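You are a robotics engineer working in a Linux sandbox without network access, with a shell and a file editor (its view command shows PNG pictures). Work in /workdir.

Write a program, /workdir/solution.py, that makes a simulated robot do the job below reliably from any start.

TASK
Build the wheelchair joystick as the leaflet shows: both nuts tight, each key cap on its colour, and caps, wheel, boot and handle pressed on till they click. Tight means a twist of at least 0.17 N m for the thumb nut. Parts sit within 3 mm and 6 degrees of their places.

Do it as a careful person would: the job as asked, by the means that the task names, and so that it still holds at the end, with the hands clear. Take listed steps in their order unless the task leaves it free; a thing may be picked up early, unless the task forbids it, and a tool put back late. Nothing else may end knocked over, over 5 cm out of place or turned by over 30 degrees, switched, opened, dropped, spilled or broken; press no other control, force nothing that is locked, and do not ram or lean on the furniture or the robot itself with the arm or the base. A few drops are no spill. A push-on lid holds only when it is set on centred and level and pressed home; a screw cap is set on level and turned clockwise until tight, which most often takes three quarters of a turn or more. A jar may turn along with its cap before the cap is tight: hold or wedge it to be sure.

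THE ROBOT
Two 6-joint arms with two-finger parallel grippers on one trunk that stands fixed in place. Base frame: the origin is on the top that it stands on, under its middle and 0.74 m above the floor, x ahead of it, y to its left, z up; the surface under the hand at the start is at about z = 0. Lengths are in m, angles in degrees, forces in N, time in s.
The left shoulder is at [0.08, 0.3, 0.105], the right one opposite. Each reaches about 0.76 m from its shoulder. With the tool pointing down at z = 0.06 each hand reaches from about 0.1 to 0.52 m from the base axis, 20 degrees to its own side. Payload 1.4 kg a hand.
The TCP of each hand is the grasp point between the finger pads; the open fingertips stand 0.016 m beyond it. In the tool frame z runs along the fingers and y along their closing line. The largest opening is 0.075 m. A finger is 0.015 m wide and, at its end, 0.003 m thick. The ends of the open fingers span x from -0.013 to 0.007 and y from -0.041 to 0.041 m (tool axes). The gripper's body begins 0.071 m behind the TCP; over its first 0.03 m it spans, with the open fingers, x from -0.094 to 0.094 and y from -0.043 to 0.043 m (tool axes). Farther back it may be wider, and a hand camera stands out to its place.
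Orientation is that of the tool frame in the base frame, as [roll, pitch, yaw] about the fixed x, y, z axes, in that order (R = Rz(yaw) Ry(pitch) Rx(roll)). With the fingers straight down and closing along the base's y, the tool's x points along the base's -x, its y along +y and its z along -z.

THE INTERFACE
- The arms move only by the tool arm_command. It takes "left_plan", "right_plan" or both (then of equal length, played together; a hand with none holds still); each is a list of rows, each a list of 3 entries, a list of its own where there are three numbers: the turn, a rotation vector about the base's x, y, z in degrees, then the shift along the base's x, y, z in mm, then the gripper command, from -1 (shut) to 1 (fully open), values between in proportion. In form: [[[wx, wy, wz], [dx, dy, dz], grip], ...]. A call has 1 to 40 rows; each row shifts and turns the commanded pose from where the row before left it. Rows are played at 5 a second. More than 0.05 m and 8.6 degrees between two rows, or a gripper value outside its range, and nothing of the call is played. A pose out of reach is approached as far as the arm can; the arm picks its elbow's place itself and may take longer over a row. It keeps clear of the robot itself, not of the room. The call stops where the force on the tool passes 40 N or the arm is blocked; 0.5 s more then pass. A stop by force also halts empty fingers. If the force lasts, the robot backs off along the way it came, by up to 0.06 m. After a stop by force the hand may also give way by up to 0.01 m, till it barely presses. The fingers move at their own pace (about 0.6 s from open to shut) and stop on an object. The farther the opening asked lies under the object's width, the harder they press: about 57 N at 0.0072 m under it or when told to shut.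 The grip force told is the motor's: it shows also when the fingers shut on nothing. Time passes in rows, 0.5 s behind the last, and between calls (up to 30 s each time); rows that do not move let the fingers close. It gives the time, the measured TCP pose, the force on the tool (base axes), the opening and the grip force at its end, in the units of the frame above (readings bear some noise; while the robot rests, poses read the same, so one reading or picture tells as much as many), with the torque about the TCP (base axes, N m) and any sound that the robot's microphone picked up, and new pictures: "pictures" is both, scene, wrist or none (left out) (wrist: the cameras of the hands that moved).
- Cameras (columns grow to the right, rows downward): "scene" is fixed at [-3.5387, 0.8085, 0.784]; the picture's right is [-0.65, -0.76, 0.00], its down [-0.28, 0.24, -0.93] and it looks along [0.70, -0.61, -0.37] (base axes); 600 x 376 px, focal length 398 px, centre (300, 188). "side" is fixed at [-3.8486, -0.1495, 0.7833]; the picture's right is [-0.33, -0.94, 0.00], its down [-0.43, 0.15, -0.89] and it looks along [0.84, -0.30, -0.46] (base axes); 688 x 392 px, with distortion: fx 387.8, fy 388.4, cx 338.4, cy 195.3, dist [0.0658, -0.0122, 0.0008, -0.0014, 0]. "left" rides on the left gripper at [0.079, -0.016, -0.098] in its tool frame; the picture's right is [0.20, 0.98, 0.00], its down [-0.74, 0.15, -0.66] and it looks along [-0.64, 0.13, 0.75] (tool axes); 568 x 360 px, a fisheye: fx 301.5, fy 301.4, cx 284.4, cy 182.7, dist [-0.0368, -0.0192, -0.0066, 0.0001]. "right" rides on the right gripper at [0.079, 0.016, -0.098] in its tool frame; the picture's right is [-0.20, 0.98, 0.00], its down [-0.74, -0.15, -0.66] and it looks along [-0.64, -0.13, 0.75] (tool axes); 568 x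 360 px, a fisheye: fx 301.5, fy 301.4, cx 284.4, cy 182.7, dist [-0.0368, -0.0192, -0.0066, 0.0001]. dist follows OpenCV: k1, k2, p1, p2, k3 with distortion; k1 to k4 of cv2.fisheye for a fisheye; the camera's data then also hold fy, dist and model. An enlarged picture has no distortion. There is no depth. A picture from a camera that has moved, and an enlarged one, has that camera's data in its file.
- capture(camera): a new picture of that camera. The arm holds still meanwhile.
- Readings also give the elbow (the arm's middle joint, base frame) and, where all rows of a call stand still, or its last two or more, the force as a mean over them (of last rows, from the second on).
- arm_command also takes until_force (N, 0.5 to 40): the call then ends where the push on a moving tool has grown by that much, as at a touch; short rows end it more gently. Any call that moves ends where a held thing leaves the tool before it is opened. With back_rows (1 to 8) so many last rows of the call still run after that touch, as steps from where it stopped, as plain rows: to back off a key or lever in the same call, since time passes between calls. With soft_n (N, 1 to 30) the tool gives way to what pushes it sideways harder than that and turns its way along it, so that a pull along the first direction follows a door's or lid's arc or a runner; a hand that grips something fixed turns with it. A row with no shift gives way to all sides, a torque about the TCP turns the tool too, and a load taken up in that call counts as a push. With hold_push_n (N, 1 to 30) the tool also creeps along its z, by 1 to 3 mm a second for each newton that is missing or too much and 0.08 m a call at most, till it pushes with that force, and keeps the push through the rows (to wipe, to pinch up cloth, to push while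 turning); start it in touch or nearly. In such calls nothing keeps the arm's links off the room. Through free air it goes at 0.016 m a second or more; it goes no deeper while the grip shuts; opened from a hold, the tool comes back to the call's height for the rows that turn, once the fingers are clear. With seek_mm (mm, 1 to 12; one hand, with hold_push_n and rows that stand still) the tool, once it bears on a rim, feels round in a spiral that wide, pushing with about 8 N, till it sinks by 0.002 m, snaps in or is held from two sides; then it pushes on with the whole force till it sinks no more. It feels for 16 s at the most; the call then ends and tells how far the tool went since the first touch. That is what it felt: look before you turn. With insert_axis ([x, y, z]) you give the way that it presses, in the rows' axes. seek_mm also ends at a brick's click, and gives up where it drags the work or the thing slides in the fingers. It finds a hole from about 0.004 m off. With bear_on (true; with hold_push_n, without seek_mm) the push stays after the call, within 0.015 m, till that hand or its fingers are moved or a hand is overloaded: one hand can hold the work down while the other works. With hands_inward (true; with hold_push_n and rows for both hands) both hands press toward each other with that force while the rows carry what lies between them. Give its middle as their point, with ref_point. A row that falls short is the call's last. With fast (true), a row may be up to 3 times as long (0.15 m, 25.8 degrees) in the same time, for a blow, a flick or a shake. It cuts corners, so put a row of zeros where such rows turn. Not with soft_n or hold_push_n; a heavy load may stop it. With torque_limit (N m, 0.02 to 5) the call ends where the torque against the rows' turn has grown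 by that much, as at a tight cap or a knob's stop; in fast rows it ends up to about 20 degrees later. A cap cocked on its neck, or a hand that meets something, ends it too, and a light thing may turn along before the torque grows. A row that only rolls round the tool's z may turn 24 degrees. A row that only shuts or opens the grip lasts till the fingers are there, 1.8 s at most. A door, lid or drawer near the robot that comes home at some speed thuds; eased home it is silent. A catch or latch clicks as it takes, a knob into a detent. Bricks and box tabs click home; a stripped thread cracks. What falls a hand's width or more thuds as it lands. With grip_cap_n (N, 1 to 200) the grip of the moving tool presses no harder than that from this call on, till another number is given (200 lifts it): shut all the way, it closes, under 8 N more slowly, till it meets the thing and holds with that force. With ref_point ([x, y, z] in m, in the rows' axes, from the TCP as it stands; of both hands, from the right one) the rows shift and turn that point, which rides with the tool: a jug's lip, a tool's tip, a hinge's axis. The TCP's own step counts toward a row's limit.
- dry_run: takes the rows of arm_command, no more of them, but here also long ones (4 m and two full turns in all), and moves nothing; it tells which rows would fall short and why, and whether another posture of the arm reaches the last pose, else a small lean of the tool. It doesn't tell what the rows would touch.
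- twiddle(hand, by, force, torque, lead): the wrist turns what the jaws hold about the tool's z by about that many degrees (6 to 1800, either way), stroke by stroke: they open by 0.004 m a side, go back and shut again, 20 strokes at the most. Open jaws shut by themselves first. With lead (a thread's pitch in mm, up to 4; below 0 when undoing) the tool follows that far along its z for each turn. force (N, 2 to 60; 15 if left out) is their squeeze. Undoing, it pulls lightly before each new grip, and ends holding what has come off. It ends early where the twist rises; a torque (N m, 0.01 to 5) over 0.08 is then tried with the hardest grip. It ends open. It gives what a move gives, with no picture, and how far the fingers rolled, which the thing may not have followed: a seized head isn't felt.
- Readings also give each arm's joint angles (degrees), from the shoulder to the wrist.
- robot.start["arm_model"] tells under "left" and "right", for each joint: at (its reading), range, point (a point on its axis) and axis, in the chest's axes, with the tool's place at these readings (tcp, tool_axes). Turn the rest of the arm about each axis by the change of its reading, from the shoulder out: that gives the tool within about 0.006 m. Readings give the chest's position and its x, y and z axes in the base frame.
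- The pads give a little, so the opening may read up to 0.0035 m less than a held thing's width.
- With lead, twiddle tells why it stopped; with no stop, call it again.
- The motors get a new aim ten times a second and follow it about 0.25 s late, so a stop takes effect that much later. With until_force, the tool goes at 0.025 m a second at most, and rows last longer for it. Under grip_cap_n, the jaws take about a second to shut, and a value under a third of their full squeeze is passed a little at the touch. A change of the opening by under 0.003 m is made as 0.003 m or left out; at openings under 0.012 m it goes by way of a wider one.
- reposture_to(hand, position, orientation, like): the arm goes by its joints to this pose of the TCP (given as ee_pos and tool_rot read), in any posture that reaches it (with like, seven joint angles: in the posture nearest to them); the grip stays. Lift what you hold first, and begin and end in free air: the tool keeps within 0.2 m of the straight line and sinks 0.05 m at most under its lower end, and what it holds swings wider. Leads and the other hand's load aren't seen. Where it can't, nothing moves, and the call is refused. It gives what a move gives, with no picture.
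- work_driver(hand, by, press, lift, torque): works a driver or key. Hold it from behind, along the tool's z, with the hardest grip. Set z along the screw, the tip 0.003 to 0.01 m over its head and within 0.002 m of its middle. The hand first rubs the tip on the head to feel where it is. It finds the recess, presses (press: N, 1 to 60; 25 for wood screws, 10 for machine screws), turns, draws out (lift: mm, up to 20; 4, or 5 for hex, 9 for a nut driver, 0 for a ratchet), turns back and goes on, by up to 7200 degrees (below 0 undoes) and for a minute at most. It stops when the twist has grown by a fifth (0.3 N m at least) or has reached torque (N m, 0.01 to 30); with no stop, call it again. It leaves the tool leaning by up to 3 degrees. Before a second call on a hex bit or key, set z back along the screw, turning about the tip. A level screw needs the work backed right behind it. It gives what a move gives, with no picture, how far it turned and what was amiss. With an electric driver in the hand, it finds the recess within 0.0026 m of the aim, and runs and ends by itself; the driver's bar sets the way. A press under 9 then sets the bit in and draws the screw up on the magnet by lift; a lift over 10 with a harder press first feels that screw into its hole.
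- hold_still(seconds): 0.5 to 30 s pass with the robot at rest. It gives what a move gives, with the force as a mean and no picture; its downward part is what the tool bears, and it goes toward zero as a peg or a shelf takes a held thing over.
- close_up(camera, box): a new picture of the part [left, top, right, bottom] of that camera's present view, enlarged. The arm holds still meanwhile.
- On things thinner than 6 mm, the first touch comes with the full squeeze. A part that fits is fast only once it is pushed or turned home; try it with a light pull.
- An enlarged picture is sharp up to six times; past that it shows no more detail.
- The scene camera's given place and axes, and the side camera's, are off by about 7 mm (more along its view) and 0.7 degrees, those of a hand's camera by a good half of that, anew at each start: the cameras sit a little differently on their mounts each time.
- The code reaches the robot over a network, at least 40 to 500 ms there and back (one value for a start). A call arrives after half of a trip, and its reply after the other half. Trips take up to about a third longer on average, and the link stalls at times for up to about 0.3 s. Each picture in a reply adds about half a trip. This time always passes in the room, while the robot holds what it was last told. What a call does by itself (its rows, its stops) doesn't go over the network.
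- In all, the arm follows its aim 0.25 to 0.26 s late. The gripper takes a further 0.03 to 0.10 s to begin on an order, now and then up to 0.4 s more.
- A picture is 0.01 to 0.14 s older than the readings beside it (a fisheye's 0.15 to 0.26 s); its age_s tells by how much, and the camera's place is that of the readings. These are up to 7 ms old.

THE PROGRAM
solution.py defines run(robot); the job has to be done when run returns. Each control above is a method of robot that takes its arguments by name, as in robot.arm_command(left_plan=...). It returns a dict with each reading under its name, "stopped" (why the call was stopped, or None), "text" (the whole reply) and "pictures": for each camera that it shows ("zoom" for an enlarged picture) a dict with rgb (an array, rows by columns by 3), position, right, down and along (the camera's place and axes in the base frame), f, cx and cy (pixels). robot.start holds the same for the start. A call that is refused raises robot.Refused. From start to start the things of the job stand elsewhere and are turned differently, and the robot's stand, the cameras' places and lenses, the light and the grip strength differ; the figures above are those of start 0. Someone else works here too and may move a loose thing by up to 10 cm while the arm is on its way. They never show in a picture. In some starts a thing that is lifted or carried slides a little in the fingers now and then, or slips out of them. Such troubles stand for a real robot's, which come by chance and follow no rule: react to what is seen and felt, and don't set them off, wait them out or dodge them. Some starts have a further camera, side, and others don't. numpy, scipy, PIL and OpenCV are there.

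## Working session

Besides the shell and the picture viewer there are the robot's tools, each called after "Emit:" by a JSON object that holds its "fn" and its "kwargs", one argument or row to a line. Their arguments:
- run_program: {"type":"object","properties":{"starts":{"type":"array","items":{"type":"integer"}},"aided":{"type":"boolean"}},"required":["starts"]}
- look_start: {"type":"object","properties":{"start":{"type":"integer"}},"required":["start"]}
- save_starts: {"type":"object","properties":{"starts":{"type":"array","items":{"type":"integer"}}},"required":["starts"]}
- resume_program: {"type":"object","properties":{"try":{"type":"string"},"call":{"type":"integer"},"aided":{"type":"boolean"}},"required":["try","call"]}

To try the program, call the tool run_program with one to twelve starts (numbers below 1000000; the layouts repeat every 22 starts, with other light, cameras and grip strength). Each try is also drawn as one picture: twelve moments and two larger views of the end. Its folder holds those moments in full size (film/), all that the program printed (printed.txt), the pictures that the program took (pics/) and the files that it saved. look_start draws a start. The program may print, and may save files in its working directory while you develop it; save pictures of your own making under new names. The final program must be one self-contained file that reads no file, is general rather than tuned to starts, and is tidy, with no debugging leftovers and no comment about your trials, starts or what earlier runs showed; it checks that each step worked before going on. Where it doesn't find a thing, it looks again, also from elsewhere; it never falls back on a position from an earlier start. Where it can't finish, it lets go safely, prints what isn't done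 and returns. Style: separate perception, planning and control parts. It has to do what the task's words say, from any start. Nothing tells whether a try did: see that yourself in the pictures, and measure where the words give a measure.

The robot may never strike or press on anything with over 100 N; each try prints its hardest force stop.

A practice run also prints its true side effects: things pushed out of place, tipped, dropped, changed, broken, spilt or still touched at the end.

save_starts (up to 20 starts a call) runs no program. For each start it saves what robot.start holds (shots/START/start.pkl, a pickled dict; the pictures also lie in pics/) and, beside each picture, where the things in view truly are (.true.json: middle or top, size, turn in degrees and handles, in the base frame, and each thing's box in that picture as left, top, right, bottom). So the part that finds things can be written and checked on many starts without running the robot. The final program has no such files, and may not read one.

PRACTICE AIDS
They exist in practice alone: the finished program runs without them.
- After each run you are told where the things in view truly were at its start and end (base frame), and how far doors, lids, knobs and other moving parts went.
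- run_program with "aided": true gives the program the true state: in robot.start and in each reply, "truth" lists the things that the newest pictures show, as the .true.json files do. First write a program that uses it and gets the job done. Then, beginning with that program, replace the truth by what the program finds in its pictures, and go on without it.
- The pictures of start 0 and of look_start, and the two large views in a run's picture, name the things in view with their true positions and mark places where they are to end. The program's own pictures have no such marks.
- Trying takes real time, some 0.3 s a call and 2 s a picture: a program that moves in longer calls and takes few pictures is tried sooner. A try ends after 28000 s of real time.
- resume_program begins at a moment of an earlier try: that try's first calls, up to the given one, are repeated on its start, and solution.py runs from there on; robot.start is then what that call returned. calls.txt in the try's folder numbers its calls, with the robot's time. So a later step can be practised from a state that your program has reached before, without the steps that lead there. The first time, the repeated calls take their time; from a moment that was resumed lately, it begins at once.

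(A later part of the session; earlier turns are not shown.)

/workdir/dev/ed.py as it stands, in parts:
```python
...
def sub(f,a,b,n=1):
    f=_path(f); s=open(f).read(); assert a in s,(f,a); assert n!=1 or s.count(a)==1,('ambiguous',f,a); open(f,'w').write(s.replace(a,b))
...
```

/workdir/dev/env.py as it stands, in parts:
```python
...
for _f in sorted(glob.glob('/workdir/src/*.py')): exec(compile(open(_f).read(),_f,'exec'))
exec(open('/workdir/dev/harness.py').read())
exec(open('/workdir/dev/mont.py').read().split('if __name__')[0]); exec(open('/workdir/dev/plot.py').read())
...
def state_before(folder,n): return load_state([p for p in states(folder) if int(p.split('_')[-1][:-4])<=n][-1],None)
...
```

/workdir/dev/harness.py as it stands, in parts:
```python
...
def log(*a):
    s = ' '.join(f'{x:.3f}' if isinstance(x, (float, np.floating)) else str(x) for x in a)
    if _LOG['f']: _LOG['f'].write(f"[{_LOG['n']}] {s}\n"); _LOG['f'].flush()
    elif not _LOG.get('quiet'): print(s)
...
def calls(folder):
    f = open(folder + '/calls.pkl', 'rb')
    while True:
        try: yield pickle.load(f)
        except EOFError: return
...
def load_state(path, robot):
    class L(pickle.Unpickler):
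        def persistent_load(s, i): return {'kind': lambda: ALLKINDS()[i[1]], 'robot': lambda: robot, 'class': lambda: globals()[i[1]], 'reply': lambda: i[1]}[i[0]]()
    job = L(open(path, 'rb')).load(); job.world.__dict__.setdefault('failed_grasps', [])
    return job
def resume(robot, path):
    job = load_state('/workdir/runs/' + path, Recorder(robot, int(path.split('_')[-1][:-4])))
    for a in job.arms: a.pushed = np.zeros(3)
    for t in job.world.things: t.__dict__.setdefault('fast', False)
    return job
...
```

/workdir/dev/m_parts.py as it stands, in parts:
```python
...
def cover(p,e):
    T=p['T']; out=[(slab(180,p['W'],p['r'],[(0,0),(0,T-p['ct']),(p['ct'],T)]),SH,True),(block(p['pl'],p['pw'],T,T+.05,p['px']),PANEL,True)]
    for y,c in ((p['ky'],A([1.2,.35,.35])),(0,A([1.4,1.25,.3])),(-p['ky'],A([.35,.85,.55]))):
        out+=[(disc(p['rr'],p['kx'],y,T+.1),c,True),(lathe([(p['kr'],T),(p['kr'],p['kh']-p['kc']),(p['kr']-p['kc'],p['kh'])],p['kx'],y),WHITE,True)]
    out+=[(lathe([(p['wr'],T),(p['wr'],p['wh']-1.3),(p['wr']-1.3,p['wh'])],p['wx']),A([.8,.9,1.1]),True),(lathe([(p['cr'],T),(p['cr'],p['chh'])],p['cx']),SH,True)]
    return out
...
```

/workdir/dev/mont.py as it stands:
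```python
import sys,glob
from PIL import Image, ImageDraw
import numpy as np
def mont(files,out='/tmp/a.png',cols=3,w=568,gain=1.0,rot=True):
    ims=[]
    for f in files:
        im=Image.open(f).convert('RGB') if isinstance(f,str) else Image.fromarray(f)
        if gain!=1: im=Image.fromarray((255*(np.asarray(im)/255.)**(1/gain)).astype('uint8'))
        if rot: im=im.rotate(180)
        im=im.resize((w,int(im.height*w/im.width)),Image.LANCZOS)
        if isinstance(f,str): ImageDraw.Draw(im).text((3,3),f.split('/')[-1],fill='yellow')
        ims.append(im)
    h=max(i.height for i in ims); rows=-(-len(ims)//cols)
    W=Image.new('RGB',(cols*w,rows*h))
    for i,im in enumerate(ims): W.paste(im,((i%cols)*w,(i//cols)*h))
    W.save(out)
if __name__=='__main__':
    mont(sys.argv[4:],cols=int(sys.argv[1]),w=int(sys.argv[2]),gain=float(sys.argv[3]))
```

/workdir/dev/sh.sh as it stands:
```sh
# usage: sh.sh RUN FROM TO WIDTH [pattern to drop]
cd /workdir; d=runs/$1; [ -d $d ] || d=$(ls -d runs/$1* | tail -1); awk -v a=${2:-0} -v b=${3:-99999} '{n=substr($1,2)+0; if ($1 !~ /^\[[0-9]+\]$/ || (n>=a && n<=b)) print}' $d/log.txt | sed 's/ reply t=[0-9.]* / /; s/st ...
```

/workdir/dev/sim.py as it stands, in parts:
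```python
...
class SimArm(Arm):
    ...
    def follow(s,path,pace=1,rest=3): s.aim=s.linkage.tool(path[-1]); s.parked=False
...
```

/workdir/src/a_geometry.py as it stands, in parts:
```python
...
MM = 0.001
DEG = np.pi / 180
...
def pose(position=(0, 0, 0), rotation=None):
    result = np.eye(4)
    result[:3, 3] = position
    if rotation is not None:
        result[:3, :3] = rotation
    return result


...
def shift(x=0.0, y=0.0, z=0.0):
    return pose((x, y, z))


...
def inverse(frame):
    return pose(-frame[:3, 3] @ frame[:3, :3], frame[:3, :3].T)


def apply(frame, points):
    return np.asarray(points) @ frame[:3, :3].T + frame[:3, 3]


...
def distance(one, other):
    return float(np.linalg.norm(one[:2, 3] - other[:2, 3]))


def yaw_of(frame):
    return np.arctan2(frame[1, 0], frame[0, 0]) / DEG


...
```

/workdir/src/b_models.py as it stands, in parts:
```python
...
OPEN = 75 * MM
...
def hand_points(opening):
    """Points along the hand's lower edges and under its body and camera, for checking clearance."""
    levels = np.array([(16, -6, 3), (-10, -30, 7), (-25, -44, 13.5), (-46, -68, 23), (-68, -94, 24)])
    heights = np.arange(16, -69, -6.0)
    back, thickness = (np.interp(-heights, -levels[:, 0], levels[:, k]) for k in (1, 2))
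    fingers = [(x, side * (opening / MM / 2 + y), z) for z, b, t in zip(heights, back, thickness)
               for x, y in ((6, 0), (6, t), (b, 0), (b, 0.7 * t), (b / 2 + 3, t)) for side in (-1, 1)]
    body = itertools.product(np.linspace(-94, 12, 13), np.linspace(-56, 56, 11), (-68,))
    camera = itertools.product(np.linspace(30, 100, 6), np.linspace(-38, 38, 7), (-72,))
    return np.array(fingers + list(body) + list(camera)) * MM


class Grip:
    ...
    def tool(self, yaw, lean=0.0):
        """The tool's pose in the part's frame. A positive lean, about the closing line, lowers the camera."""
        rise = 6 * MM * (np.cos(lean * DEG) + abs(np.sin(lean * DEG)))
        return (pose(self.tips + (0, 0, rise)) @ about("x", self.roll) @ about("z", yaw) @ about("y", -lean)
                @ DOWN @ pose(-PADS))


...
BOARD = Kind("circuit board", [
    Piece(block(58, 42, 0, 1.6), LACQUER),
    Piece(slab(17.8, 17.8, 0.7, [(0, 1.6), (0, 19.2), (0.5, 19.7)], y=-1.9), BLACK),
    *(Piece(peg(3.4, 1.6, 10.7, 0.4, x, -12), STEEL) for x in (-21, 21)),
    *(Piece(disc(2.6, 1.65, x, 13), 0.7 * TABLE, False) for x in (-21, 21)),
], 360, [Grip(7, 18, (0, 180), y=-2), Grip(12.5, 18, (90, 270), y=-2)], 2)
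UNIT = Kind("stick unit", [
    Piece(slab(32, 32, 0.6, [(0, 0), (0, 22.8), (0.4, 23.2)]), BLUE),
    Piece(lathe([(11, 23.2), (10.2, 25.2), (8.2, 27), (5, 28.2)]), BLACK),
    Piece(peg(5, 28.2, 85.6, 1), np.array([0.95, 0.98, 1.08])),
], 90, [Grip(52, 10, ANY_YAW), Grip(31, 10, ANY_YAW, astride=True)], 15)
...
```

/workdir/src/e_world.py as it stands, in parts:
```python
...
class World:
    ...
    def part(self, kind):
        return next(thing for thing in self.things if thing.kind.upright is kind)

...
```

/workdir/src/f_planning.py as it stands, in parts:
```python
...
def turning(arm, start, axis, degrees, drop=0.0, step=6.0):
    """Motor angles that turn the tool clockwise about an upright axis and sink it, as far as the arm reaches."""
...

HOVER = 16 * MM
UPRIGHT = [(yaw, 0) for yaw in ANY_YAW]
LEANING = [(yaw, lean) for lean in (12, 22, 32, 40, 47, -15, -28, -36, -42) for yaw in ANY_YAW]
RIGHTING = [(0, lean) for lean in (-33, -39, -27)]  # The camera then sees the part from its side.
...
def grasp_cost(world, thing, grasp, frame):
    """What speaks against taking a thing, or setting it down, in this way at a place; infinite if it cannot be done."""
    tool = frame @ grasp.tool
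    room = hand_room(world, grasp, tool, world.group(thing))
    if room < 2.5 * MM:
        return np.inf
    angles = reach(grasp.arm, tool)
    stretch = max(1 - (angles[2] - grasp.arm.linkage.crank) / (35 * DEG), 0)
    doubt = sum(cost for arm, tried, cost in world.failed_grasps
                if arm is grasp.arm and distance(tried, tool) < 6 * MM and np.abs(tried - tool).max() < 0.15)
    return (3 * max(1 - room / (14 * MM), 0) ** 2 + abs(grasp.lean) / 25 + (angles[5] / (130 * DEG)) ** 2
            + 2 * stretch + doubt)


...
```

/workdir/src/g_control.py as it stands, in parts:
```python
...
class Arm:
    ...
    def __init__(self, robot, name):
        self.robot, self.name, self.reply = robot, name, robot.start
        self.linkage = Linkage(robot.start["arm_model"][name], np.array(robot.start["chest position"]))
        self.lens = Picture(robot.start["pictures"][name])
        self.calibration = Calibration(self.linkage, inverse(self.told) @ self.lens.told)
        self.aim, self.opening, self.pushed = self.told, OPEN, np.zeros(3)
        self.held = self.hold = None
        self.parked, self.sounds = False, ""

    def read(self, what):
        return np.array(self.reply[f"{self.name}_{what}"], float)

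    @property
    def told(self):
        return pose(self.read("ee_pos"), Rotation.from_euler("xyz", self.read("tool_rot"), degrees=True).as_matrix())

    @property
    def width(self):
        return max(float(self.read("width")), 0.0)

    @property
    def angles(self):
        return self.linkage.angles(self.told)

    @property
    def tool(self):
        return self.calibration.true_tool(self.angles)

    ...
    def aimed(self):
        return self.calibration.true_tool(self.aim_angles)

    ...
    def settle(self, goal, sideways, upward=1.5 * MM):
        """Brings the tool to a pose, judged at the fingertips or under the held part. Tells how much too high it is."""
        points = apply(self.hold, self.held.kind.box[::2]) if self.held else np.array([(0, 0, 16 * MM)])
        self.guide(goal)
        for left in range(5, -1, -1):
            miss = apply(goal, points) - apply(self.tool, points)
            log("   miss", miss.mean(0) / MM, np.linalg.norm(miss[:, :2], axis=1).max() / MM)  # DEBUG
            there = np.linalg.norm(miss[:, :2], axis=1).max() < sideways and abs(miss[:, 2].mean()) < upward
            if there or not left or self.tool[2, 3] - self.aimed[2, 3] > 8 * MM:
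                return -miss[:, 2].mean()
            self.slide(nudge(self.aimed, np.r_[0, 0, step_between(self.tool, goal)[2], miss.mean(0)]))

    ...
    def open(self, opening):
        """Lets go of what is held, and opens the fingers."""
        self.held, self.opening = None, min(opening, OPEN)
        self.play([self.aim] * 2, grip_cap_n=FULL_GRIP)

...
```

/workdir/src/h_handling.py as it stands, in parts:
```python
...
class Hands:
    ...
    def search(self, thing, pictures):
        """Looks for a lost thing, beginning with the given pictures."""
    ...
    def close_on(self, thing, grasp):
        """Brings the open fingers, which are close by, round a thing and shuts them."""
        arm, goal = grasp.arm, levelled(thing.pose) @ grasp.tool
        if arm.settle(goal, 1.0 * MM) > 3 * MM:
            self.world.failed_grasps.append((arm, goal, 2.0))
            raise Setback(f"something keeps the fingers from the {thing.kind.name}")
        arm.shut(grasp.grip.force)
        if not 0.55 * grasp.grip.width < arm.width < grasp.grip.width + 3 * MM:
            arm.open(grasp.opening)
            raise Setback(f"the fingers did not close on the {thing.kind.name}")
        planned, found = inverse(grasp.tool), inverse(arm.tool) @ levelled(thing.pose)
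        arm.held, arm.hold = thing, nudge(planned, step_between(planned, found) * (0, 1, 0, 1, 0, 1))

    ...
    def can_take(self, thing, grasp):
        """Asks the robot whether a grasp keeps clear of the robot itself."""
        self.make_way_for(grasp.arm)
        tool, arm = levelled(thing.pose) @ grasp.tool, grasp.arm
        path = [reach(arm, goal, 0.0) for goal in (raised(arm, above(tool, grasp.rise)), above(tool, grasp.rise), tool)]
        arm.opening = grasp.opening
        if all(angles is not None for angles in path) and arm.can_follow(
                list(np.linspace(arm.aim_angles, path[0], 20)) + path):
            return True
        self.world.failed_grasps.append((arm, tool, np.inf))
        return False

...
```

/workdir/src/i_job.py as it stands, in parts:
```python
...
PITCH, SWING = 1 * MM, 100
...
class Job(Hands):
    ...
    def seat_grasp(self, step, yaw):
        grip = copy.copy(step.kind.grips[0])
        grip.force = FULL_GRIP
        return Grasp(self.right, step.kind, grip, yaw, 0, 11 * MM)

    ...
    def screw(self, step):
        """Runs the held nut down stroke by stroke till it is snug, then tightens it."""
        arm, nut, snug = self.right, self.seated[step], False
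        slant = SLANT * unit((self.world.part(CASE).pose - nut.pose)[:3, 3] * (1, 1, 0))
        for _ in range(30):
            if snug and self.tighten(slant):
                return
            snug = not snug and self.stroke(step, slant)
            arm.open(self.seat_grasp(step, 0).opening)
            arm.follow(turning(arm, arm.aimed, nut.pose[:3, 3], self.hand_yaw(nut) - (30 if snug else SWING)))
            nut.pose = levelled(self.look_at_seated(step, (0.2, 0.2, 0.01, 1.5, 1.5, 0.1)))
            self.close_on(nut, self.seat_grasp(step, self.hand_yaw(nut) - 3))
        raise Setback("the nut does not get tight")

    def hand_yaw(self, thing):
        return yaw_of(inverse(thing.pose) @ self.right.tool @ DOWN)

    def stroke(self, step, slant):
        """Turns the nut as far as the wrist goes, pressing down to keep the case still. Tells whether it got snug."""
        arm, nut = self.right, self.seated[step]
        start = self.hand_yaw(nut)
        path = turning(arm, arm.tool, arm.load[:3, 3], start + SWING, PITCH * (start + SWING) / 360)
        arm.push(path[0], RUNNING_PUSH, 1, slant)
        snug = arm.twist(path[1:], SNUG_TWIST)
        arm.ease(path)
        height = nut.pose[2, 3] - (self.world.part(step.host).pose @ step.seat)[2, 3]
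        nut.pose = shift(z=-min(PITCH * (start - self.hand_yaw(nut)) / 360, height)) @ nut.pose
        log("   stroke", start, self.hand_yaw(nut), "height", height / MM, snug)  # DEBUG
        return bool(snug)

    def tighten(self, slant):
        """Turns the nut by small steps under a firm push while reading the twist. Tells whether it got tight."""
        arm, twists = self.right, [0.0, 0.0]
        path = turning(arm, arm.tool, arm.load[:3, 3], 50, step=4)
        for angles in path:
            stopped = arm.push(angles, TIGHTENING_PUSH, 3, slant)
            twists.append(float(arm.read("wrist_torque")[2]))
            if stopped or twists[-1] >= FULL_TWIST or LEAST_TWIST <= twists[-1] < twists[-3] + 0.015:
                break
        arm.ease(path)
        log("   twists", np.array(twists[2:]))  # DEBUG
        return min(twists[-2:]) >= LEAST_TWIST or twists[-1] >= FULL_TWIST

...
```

```bash
cd /workdir && sh dev/sh.sh 035_start19 130 150 230 "candidate|dry"
```

```text
[130] TRUTH joystick case [301. -345. 28.] yaw 102.000 tilt 0 moved [-1. 0. 0.]
[130] right z=28.2 lag=[-0.19 -0.31 0.18 1.93 -0.01 2.09] F=[0.5 0.1 0.6] Tz=[0.18 0.02 0.06] w=56 gf=53.2 
[131] in hand case firm [-0.1 0.33 0.07 1.29 0.5 0.07] 0.942 slid [-0.1 0.33 0.07 1.29 0.5 0.07] 0.942
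[132] TRUTH joystick case [298. -345. 50.] yaw 101.000 tilt 1 moved [-3. 0. 22.]
[132] right z=50.5 lag=[-0.06 0.94 0.17 -1.22 0.49 -3.37] F=[-1. -0.8 -1.7] Tz=[-0.05 -0.01 -0.02] w=56 gf=52.6 
[132] PUT case [335.91 -389.41 0. ] -18.000
[134] TRUTH joystick case [330. -388. 53.] yaw -17.000 tilt 1 moved [32. -43. 3.]
[134] right z=53.6 lag=[0.22 -0. 0.32 1.99 0.97 0.4 ] F=[-0.2 -0.7 -0.4] Tz=[0. -0.04 -0.02] w=56 gf=53.4 
[135] in hand case firm [-0.07 0.04 -0.01 -0.2 0.03 0.16] 0.954 slid [-0.07 0.04 -0.01 -0.2 0.03 0.16] 0.954
[136] TRUTH joystick case [327. -390. 31.] yaw -17.000 tilt 0 moved [-3. -2. -22.]
[136] right z=32.7 lag=[0.26 -0.08 0.2 1.92 0.73 0.44] F=[-0.5 0.7 -0.3] Tz=[-0.01 0.07 0. ] w=56 gf=53.1 
[136] miss [0.1 0.21 -0.04] 0.443
[137] TRUTH joystick case [327. -390. 28.] yaw -17.000 tilt 0 moved [0. 0. -3.]
[137] right z=28.8 lag=[0.29 -0.01 0.2 1.75 0.79 3.5 ] F=[2.1 0.2 1.6] Tz=[-0.04 0.12 0.02] w=56 gf=52.2 
[137] down 0.536
[138] right z=26.9 lag=[0.29 -0.01 0.2 0.85 0.99 1.6 ] F=[0.4 0.4 0.5] Tz=[0. 0.01 0. ] w=75 gf=0.0 
[139] right z=82.2 lag=[0.41 0.3 0.19 0.92 0.94 -1.97] F=[0. -0.6 -0.1] Tz=[0. 0.02 -0.01] w=75 gf=0.0 
[140] look case [-0.07 0.18 0.08 -0.61 -0.02 0.47] 0.977 0.886 497.229 z 0.471
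[140] STEP circuit board
[141] TAKE circuit board [300.18 -85.17 -0.4 ] right 0 0 40.000
[143] right z=52.6 lag=[0.12 -0.12 -0.04 1.17 -0.06 1.3 ] F=[-0.7 0.3 1.8] Tz=[-0.01 0.01 -0.01] w=40 gf=0.2 
[144] look circuit board [-0.24 0.37 0.09 -0.08 0.77 -0.07] 0.909 0.894 268.808 z -0.464
[145] right z=42.9 lag=[0.13 -0.14 0.04 1.8 -0.11 0.98] F=[0.2 0.1 0.1] Tz=[0. 0.01 0.01] w=40 gf=0.0 
[146] TRUTH stick unit [244. -18. 43.] yaw -24.000 tilt 0 moved [0. 1. 0.]
[146] right z=40.6 lag=[0.86 -0.16 0. 2.37 1.29 11.97] F=[2.6 1.4 8.3] Tz=[0.62 0.35 0.03] w=40 gf=0.0 
[147] right z=38.2 lag=[3.19 -0.37 -0.22 2.74 4.76 27.28] F=[1.1 -3.1 15.7] Tz=[1.02 0.65 0.04] w=40 gf=0.0 
[147] miss [-0.3 -4.08 -15.69] 4.091
[147] SETBACK something keeps the fingers from the circuit board
[148] right z=68.6 lag=[-0.04 0.51 0.04 0.34 -0.48 -1.7 ] F=[0.4 0.3 -1.1] Tz=[0.04 0.02 0.03] w=40 gf=0.0 
[150] right z=135.2 lag=[0.05 0.12 0.37 2.5 0.02 0.24] F=[0.8 1. 0.3] Tz=[-0.01 0.03 0.02] w=75 gf=0.0 
```

```bash
cd /workdir && cat > /tmp/t1.py <<'EOF'
exec(open('/workdir/dev/env.py').read())
folder='/workdir/runs/035_start19'
job=state_before(folder,140); arm=job.right
u=job.world.part(UNIT); print('unit est',u.pose[:3,3]/MM)
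b=job.world.part(BOARD); print('board est',b.pose[:3,3]/MM, yaw_of(b.pose))
for n,(name,k,r) in enumerate(calls(folder)):
    if name=='arm_command' and 143<=n<=190:
        arm.reply=r
        top=apply(u.pose,(0,0,85.6*MM))
        print(n,(apply(inverse(arm.tool),top)/MM).round(1),arm.read('force'),arm.read('wrist_torque'),arm.width, [ (t['centre']) for t in r.get('truth',[]) if 'unit' in t['name']])
    if n>190: break
EOF
python3 /tmp/t1.py; grep -E "TAKE|SETBACK" runs/035_start19/log.txt | head -12
```

```text
unit est [254.81 -18.47   0.09]
board est [300.18 -85.17  -0.4 ] 93.5311072690828
143 [-69.6  44.3 -33. ] [-0.7  0.3  1.8] [-0.01  0.01 -0.01] 0.0396 [[0.244, -0.019, 0.043]]
145 [-68.9  43.5 -42.8] [0.2 0.1 0.1] [0.   0.01 0.01] 0.0396 [[0.244, -0.019, 0.043]]
146 [-67.9  43.5 -44.3] [2.6 1.4 8.3] [0.62 0.35 0.03] 0.0396 [[0.244, -0.018, 0.043]]
147 [-67.   43.4 -45.1] [ 1.1 -3.1 15.7] [1.02 0.65 0.04] 0.0396 [[0.244, -0.018, 0.043]]
148 [-69.7  41.2 -17.6] [ 0.4  0.3 -1.1] [0.04 0.02 0.03] 0.0396 [[0.244, -0.018, 0.043]]
150 [-42.9  34.3  55.7] [0.8 1.  0.3] [-0.01  0.03  0.02] 0.0746 [[0.244, -0.018, 0.043]]
153 [-122.8  112.5   68.4] [0.3 1.  0.4] [0.01 0.01 0.  ] 0.0746 [[0.244, -0.018, 0.043]]
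156 [-184.5   35.9   51.4] [-0.2  0.9  1.1] [0.01 0.01 0.  ] 0.0746 [[0.244, -0.018, 0.043]]
159 [-190.3   33.6   67.1] [0.1 0.3 0.3] [0.   0.02 0.  ] 0.0746 [[0.244, -0.018, 0.043]]
163 [-67.6  44.6 -32.1] [-1.6  0.   0.7] [-0.02  0.01  0.05] 0.0396 [[0.244, -0.018, 0.043]]
165 [-69.4  41.7 -42.5] [0.9 0.2 0.5] [-0.03  0.01  0.04] 0.0396 [[0.244, -0.018, 0.043]]
166 [-67.4  42.9 -44.3] [ 2.6 -0.1  7.5] [0.55 0.3  0.05] 0.0396 [[0.244, -0.017, 0.043]]
167 [-66.3  42.5 -45.1] [ 1.8 -3.  16.9] [1.19 0.71 0.06] 0.0396 [[0.244, -0.016, 0.043]]
168 [-68.3  41.1 -18.5] [ 0.2 -1.2 -0.8] [0.02 0.03 0.03] 0.0396 [[0.244, -0.017, 0.043]]
170 [-44.8  34.2  55.3] [ 0.4  0.1 -0.5] [0.02 0.03 0.  ] 0.0746 [[0.244, -0.017, 0.043]]
173 [-124.3  110.5   68.8] [0.  0.7 1.8] [0.02 0.   0.  ] 0.0746 [[0.244, -0.017, 0.043]]
176 [-184.6   35.3   50.6] [0.3 0.2 0.4] [-0.01  0.01  0.  ] 0.0746 [[0.244, -0.017, 0.043]]
179 [-191.4   31.2   65.6] [ 0.4 -0.3  0. ] [0.   0.01 0.03] 0.0746 [[0.244, -0.017, 0.043]]
183 [-68.5  45.4 -31.5] [-0.9  0.5  0.5] [ 0.    0.   -0.01] 0.0396 [[0.244, -0.017, 0.043]]
185 [-67.8  40.9 -43.7] [-0.3 -0.5  1.5] [ 0.09 -0.01  0.03] 0.0396 [[0.244, -0.016, 0.043]]
186 [-67.6  41.1 -44.4] [1.4 0.2 8.4] [0.56 0.33 0.02] 0.0396 [[0.244, -0.016, 0.043]]
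187 [-66.8  41.3 -45.3] [-0.3 -3.  16.2] [1.01 0.59 0.11] 0.0396 [[0.244, -0.016, 0.043]]
188 [-68.1  42.7 -18.1] [ 0.5 -0.7 -0.5] [0.05 0.01 0.  ] 0.0396 [[0.244, -0.016, 0.043]]
190 [-43.4  35.   55.4] [1.4 1.2 1.3] [ 0.01 -0.03  0.02] 0.0746 [[0.244, -0.016, 0.043]]
[123] TAKE case [ 310.46 -344.81    0.03] right 0 0 75.000
[141] TAKE circuit board [300.18 -85.17  -0.4 ] right 0 0 40.000
[147] SETBACK something keeps the fingers from the circuit board
[161] TAKE circuit board [300.1  -84.4   -0.46] right 0 0 40.000
[167] SETBACK something keeps the fingers from the circuit board
[181] TAKE circuit board [299.51 -83.94  -0.54] right 0 0 40.000
[187] SETBACK something keeps the fingers from the circuit board
[201] TAKE circuit board [299.22 -83.88  -0.34] right 0 0 30.000
[237] TAKE stick unit [254.81 -18.47   0.09] right 0 0 32.000
[271] TAKE cover [ 138.35 -152.48    0.12] right 0 0 75.000
[313] TAKE thumb nut [ 391.69 -219.6     0.17] right 0 0 43.500
[456] TAKE thumb nut [ 638.27 -382.23   -0.12] right 0 32 43.500
```

```bash
cd /workdir && cat > /tmp/t2.py <<'EOF'
import glob,re,numpy as np
for d in sorted(glob.glob('/workdir/runs/03[45]_*')):
    L=open(d+'/log.txt').read().splitlines(); out=[]
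    for i,l in enumerate(L):
        if 'stroke' in l and 'height' in l:
            nxt=[m for m in L[i+1:i+14] if 'right reply' in m][:2]
            if len(nxt)==2:
                z=[float(re.search(r' z=([-\d.]+)',m)[1]) for m in nxt]; F=[float(re.search(r'F=\[([^\]]*)\]',m)[1].split()[2]) for m in nxt]
                lag=[float(re.search(r'lag=\[([^\]]*)\]',m)[1].split()[5]) for m in nxt]
                out.append((z[0],z[1],F[0],F[1],lag[0]))
    if out:
        o=np.array(out); print(d[-11:],len(o),'min z',o[:,:2].min(0),'max F',o[:,2:4].max(0),'lag range',o[:,4].min(),o[:,4].max())
EOF
python3 /tmp/t2.py
```

```text
/034_start0 25 min z [61.4 60.2] max F [0.9 1.4] lag range -1.53 1.61
/034_start1 24 min z [63.7 62.7] max F [1.  1.5] lag range -1.54 0.32
034_start10 24 min z [61.6 60.6] max F [1.4 0.6] lag range -2.25 0.2
034_start11 24 min z [61.1 60.9] max F [4.5 4. ] lag range -5.13 0.03
034_start12 24 min z [62.3 61.8] max F [1.8 3.3] lag range -3.44 0.5
034_start14 24 min z [64.4 62.6] max F [1.1 1.1] lag range -1.32 3.6
034_start18 24 min z [61.2 59.4] max F [0.9 1.5] lag range -1.55 0.7
/034_start2 24 min z [61. 60.] max F [1.3 1.7] lag range -1.83 0.3
/034_start5 24 min z [61.5 60.5] max F [1.6 1.8] lag range -1.77 -0.03
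/034_start9 24 min z [62. 62.] max F [0.9 0.9] lag range -2.16 3.95
035_start13 24 min z [61.6 60.1] max F [1.4 2. ] lag range -2.73 0.75
035_start15 24 min z [62.5 61.9] max F [0.7 1.1] lag range -0.8 1.26
035_start16 24 min z [61.6 60.4] max F [1.6 1.5] lag range -2.1 0.34
035_start17 25 min z [59.7 59.4] max F [5.5 6.7] lag range -6.26 -0.28
035_start19 24 min z [62.3 61.1] max F [1.6 1.2] lag range -1.86 0.49
/035_start2 24 min z [62.1 61.8] max F [1.1 1.2] lag range -2.54 1.4
/035_start3 24 min z [62.8 61. ] max F [0.8 1.4] lag range -1.82 1.12
035_start31 24 min z [62.4 60.8] max F [1.6 1.2] lag range -2.68 0.89
/035_start4 24 min z [61.6 60.6] max F [2.9 4.7] lag range -4.46 0.27
/035_start6 24 min z [61.6 60. ] max F [1.6 1.2] lag range -2.61 0.02
/035_start7 24 min z [59.8 59.3] max F [1.8 1.2] lag range -3.78 1.38
/035_start8 24 min z [61. 60.] max F [1.5 1.7] lag range -2.47 0.74
```

```bash
cd /workdir && grep -E "SETBACK" runs/0[23]*/log.txt | sed -E 's/runs\///; s/\/log.txt//' | grep -E "slipped|turned in|not where" | head -60
```

```text
029_start3:[185] SETBACK the case is not where it was
029_start3:[310] SETBACK the case is not where it was
029_start6:[89] SETBACK the case is not where it was
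031_start0:[159] SETBACK the circuit board is not where it was
031_start1:[845] SETBACK the cover is not where it was
031_start1:[868] SETBACK the case is not where it was
031_start1:[891] SETBACK the case is not where it was
031_start12:[260] SETBACK the speed wheel is not where it was
031_start15:[259] SETBACK the cover slipped out of the fingers
031_start15:[1073] SETBACK the rubber boot is not where it was
031_start4:[693] SETBACK the rubber boot is not where it was
031_start4:[716] SETBACK the rubber boot is not where it was
031_start4:[739] SETBACK the rubber boot is not where it was
031_start4:[762] SETBACK the rubber boot is not where it was
031_start4:[785] SETBACK the rubber boot is not where it was
031_start4:[808] SETBACK the rubber boot is not where it was
031_start6:[391] SETBACK the thumb nut is not where it was
031_start6:[701] SETBACK the rubber boot is not where it was
031_start9:[147] SETBACK the case slipped out of the fingers
033_start6:[795] SETBACK the handle is not where it was
034_start0:[156] SETBACK the circuit board is not where it was
034_start0:[539] SETBACK the cover is not where it was
034_start0:[595] SETBACK the cover is not where it was
034_start10:[158] SETBACK the circuit board is not where it was
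034_start18:[459] SETBACK the thumb nut is not where it was
034_start2:[479] SETBACK the cover is not where it was
034_start2:[921] SETBACK the red cap is not where it was
034_start9:[751] SETBACK the handle is not where it was
034_start9:[800] SETBACK the handle slipped out of the fingers
035_start13:[584] SETBACK the green cap is not where it was
035_start13:[756] SETBACK the rubber boot slipped out of the fingers
035_start16:[243] SETBACK the cover slipped out of the fingers
035_start31:[172] SETBACK the circuit board is not where it was
035_start7:[547] SETBACK the yellow cap is not where it was
```

```bash
cd /workdir && cat > /tmp/t3.py <<'EOF'
import glob,re,numpy as np,collections
cnt=collections.Counter()
for d in sorted(glob.glob('/workdir/runs/03[1345]_*')):
    out=[]
    for l in open(d+'/log.txt'):
        m=re.match(r'\[(\d+)\]\s+in hand (.*) firm \[([^\]]*)\] ([\d.]+) slid \[([^\]]*)\] ([\d.]+)',l)
        if m:
            cnt[m[2]]+=1
            f=np.array(m[3].split(),float); s=np.array(m[5].split(),float); v=s if float(m[6])>max(float(m[4])+.15,.6) else f
            if abs(v[5])>1.8 or abs(v[1])>2.5: out.append(f"{m[1]}:{m[2]} dz={v[5]:.1f} p={v[1]:.0f}")
        if 'slipped' in l: out.append('**'+l.strip()[:50])
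    if out: print(d[14:],out)
print(cnt)
EOF
python3 /tmp/t3.py
```

```text
031_start1 ['919:case dz=-10.7 p=0']
031_start12 ['228:lying handle dz=-1.8 p=1', '469:lying handle dz=-1.9 p=0']
031_start15 ['227:stick unit dz=15.6 p=-0', '**[259] SETBACK the cover slipped out of the fingers', '292:cover dz=5.4 p=-1', '313:cover dz=5.2 p=-1', '560:cover dz=3.8 p=-1', '901:green cap dz=1.1 p=-9']
031_start4 ['620:yellow cap dz=-0.9 p=8']
031_start6 ['138:case dz=5.0 p=4', '677:speed wheel dz=-2.4 p=-1']
031_start9 ['**[147] SETBACK the case slipped out of the fingers', '372:cover dz=4.0 p=0']
033_start6 ['790:handle dz=1.6 p=-8', '829:handle dz=1.9 p=-1', '849:handle dz=-1.8 p=0']
034_start1 ['169:circuit board dz=2.3 p=-1', '223:stick unit dz=-2.0 p=-0', '887:rubber boot dz=-2.9 p=0', '926:lying handle dz=-2.3 p=-1', '944:handle dz=-2.0 p=2']
034_start10 ['634:red cap dz=-3.1 p=-0']
034_start11 ['258:cover dz=4.6 p=-1', '712:rubber boot dz=-2.7 p=-0', '718:rubber boot dz=-2.5 p=0']
034_start12 ['1047:rubber boot dz=-4.2 p=0', '1068:rubber boot dz=-2.3 p=-0', '1073:rubber boot dz=-2.2 p=0', '1100:handle dz=-2.2 p=1']
034_start14 ['939:lying handle dz=-1.8 p=3', '959:handle dz=-2.2 p=3']
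034_start18 ['223:stick unit dz=-2.0 p=-0', '774:rubber boot dz=-2.5 p=-0', '779:rubber boot dz=-2.4 p=0', '825:lying handle dz=1.9 p=-0']
034_start2 ['244:stick unit dz=-2.4 p=-0', '435:stick unit dz=2.0 p=-1', '953:red cap dz=-5.2 p=0']
034_start5 ['472:lying handle dz=-2.1 p=-1', '881:rubber boot dz=-1.9 p=0', '933:handle dz=-3.4 p=3']
034_start8 ['395:stick unit dz=1.8 p=1', '581:stick unit dz=1.8 p=-0', '599:stick unit dz=-2.2 p=-0', '761:stick unit dz=2.0 p=1', '1149:stick unit dz=2.0 p=1']
034_start9 ['700:rubber boot dz=-1.8 p=0', '746:handle dz=0.3 p=9', '**[800] SETBACK the handle slipped out of the finger', '833:lying handle dz=6.7 p=-4', '857:lying handle dz=2.4 p=-3']
035_start13 ['**[756] SETBACK the rubber boot slipped out of the f']
035_start15 ['284:cover dz=5.3 p=-1', '797:handle dz=-2.5 p=4']
035_start16 ['**[243] SETBACK the cover slipped out of the fingers', '789:handle dz=-2.6 p=5']
035_start17 ['769:rubber boot dz=-2.1 p=0']
035_start19 ['771:rubber boot dz=-2.3 p=-0']
035_start2 ['145:case dz=3.7 p=-4']
035_start4 ['739:handle dz=-2.5 p=4']
035_start6 ['139:case dz=5.6 p=-1']
Counter({'thumb nut': 202, 'cover': 144, 'circuit board': 136, 'stick unit': 130, 'red cap': 98, 'green cap': 94, 'handle': 94, 'speed wheel': 88, 'rubber boot': 84, 'yellow cap': 83, 'lying handle': 76, 'case': 70, 'joystick': 4})
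```

```bash
cd /workdir && cat dev/ed.py && cat > /tmp/e.py <<'EOF'
exec(open('/workdir/dev/ed.py').read())
sub('b_models','''    levels = np.array([(16, -6, 3), (-10, -30, 7), (-25, -44, 13.5), (-46, -68, 23), (-68, -94, 24)])
''','''    levels = np.array([(16, -6, 3), (-10, -30, 7), (-25, -47, 15), (-38, -68, 25), (-68, -98, 27)])
''')
sub('b_models','(b, 0.7 * t)','(b, 0.85 * t)')
sub('f_planning2','''    doubt = sum(cost for arm, tried, cost in world.failed_grasps
                if arm is grasp.arm and distance(tried, tool) < 6 * MM and np.abs(tried - tool).max() < 0.15)
    return (3 * max(1 - room / (14 * MM), 0) ** 2 + abs(grasp.lean) / 25 + (angles[5] / (130 * DEG)) ** 2
            + 2 * stretch + doubt)
''','''    doubt = sum(cost for failed, tried, cost in world.failed_grasps
                if failed.arm is grasp.arm and failed.opening <= grasp.opening
                and distance(tried, tool) < 6 * MM and np.abs(tried - tool).max() < 0.15)
    return (3 * max(1 - room / (14 * MM), 0) ** 2 + abs(grasp.lean) / 25 + (angles[5] / (130 * DEG)) ** 2
            + 2 * stretch + (doubt if doubt < 2 * BLOCKED else np.inf))
''')
sub('f_planning2','''HOVER = 16 * MM
''','''HOVER = 16 * MM
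BLOCKED = 2.0  # What it counts against a grasp that the fingers were kept from it; twice rules it out.
''') if 'HOVER = 16' in open('/workdir/src/f_planning2.py').read() else None
EOF
grep -n "HOVER = \|doubt = " src/*.py
```

```text
def _path(f): return f if f.startswith(('/','src','dev')) else '/workdir/src/'+f
def sub(f,a,b,n=1):
    f=_path(f); s=open(f).read(); assert a in s,(f,a); assert n!=1 or s.count(a)==1,('ambiguous',f,a); open(f,'w').write(s.replace(a,b))
def between(f,a,b,new):
    f=_path(f); s=open(f).read(); i=s.index(a); j=s.index(b,i+1) if b else len(s); open(f,'w').write(s[:i]+new+s[j:])
src/f_planning.py:136:HOVER = 16 * MM
src/f_planning.py:186:    doubt = sum(cost for arm, tried, cost in world.failed_grasps
```

```bash
cd /workdir && cat > /tmp/e.py <<'EOF'
exec(open('/workdir/dev/ed.py').read())
sub('b_models.py','''    levels = np.array([(16, -6, 3), (-10, -30, 7), (-25, -44, 13.5), (-46, -68, 23), (-68, -94, 24)])
''','''    levels = np.array([(16, -6, 3), (-10, -30, 7), (-25, -47, 15), (-38, -68, 25), (-68, -98, 27)])
''')
sub('b_models.py','(b, 0.7 * t)','(b, 0.85 * t)')
sub('f_planning.py','''    doubt = sum(cost for arm, tried, cost in world.failed_grasps
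                if arm is grasp.arm and distance(tried, tool) < 6 * MM and np.abs(tried - tool).max() < 0.15)
    return (3 * max(1 - room / (14 * MM), 0) ** 2 + abs(grasp.lean) / 25 + (angles[5] / (130 * DEG)) ** 2
            + 2 * stretch + doubt)
''','''    doubt = sum(cost for failed, tried, cost in world.failed_grasps
                if failed.arm is grasp.arm and failed.opening <= grasp.opening
                and distance(tried, tool) < 6 * MM and np.abs(tried - tool).max() < 0.15)
    return (3 * max(1 - room / (14 * MM), 0) ** 2 + abs(grasp.lean) / 25 + (angles[5] / (130 * DEG)) ** 2
            + 2 * stretch + (doubt if doubt <= BLOCKED else np.inf))
''')
sub('f_planning.py','''HOVER = 16 * MM
''','''HOVER = 16 * MM
BLOCKED = 2.0  # What counts against a grasp in which the fingers were once held up. Twice rules it out.
''')
sub('h_handling.py','self.world.failed_grasps.append((arm, goal, 2.0))','self.world.failed_grasps.append((grasp, goal, BLOCKED))')
sub('h_handling.py','self.world.failed_grasps.append((arm, tool, np.inf))','self.world.failed_grasps.append((grasp, tool, np.inf))')
sub('g_control.py','''        self.aim, self.opening, self.pushed = self.told, OPEN, np.zeros(3)
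''','''        self.aim, self.opening, self.pushed, self.sag = self.told, OPEN, np.zeros(3), 0.0
''')
sub('g_control.py','''    @property
    def load(self):
''','''    @property
    def poised(self):
        """The aim at which the tool stays where it is without bearing on anything."""
        return shift(z=self.sag) @ self.tool

    @property
    def load(self):
''')
sub('g_control.py','''            if there or not left or self.tool[2, 3] - self.aimed[2, 3] > 8 * MM:
                return''','''            if there or not left or self.tool[2, 3] - self.aimed[2, 3] > 8 * MM:
                self.sag = max(self.aimed[2, 3] - self.tool[2, 3] - 2 * MM, 0.0)
                return''')
sub('i_job.py','path = turning(arm, arm.tool, arm.load[:3, 3], start + SWING','path = turning(arm, arm.poised, arm.load[:3, 3], start + SWING')
sub('i_job.py','path = turning(arm, arm.tool, arm.load[:3, 3], 50, step=4)','path = turning(arm, arm.poised, arm.load[:3, 3], 50, step=4)')
sub('i_job.py','''            arm.open(self.seat_grasp(step, 0).opening)
            arm.follow(turning(arm, arm.aimed, nut.pose[:3, 3], self.hand_yaw(nut) - (30 if snug else SWING)))
''','''            self.swing_back(step, 30 if snug else SWING)
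''')
sub('i_job.py','''    def hand_yaw(self, thing):
''','''    def swing_back(self, step, yaw):
        """Lets go of the nut and turns the hand back, its fingertips kept off the cover."""
        arm, nut, grasp = self.right, self.seated[step], self.seat_grasp(step, 0)
        arm.open(grasp.opening)
        rise = max((nut.pose @ grasp.tool)[2, 3] - arm.tool[2, 3], 0)
        arm.follow(turning(arm, shift(z=rise) @ arm.aimed, nut.pose[:3, 3], self.hand_yaw(nut) - yaw))

    def hand_yaw(self, thing):
''')
sub('dev/harness.py',"for a in job.arms: a.pushed = np.zeros(3)","for a in job.arms: a.pushed = np.zeros(3); a.__dict__.setdefault('sag', 0.0)")
sub('dev/harness.py',"job.world.__dict__.setdefault('failed_grasps', [])","job.world.failed_grasps = [e for e in getattr(job.world, 'failed_grasps', []) if not isinstance(e[0], Arm)]")
EOF
python3 /tmp/e.py; cat dev/simall.sh; cat dev/sim.py | head -70
```

```text
cd /workdir; (timeout 570 python3 dev/sim.py 0 1 2 3 4 5 6 7 8 9 > /tmp/s1.txt 2>&1 & timeout 570 python3 dev/sim.py 10 11 12 13 14 15 16 17 18 19 > /tmp/s2.txt 2>&1; wait); cat /tmp/s1.txt /tmp/s2.txt
exec(open('/workdir/dev/env.py').read())
_LOG['quiet']=True
class Sim(Job):
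    def set(s,arm,tool): arm.aim=arm.linkage.tool(reach(arm,tool,0.0))
    def travel(s,arm,goal,margin=MARGIN):
        path=next(iter(routes(s.world,arm,goal,margin)),None)
        if path is None: raise Setback('no way '+arm.name)
        arm.aim=arm.linkage.tool(path[-1]); arm.parked=False
    def can_take(s,thing,grasp):
        s.make_way_for(grasp.arm); return True
    def take(s,thing,grasp):
        a=grasp.arm; s.approach(thing,grasp); s.set(a,levelled(thing.pose)@grasp.tool); a.held,a.hold,a.opening=thing,inverse(grasp.tool),0; a.lift(0.028)
        s.out.append(f"{thing.kind.name.split()[0 if 'cap' in thing.kind.name else -1]}:{a.name[0]}{grasp.lean}{"~"*bool(grasp.grip.roll)}"+(f"!{c:.1f}" if (c:=grasp_cost(s.world,thing,grasp,thing.pose))>3 else ''))
    def put(s,grasp,place):
        a=grasp.arm; s.travel(a,shift(z=0.025)@place@inverse(a.hold)); s.set(a,place@inverse(a.hold)); t=a.held; a.held=None; s.world.move(t,place); a.opening=grasp.opening; a.lift(grasp.rise)
        b,r,y=polar(s.right,place); s.out[-1]+=f">({b:.0f},{r:.2f})"
    def do(s,step):
        if step.kind.long: s.right.opening=OPEN; s.make_way_for(s.right); s.come_beside(step, inverse(step.kind.grips[0].tool(0)) @ shift(z=-8 * MM))
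        t=s.fetch(step); a=s.right; seat=s.world.part(step.host).pose@step.seat
        s.come_beside(step,a.hold)
        for h in (step.clear+0.005,0):
            if reach(a,seat@shift(z=h)@inverse(a.hold),0.0) is None: raise Setback('seat unreachable')
        s.set(a,seat@inverse(a.hold)); t.pose,t.built,a.held=seat,True,None; a.opening=step.kind.grips[0].width+0.01; a.lift(step.kind.high[2]-step.kind.grips[0].tips[2]+0.014)
        if s.out[-1].endswith(':r0'): s.out.pop()
class SimArm(Arm):
    told=property(lambda s:s.aim); width=property(lambda s:s.opening if not s.held else s.held.kind.grips[0].width)
    def follow(s,path,pace=1,rest=3): s.aim=s.linkage.tool(path[-1]); s.parked=False
def simulate(job,name):
    job.__class__=Sim; job.out=[]; t0=time.time()
    for a in job.arms: a.__class__=SimArm
    try:
        for step in STEPS: job.place_case(); job.do(step)
        res='ok'
    except Setback as e: res='FAIL '+str(e)
    b,r,y=polar(job.right,job.world.part(CASE).pose)
    print(name,res,f'{time.time()-t0:.0f}s bench({b:.0f},{r:.2f},{y:.0f})',' '.join(job.out),flush=True)
    return res
if __name__=='__main__':
    for s in map(int,sys.argv[1:]): simulate(survey_state(s),s)
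```

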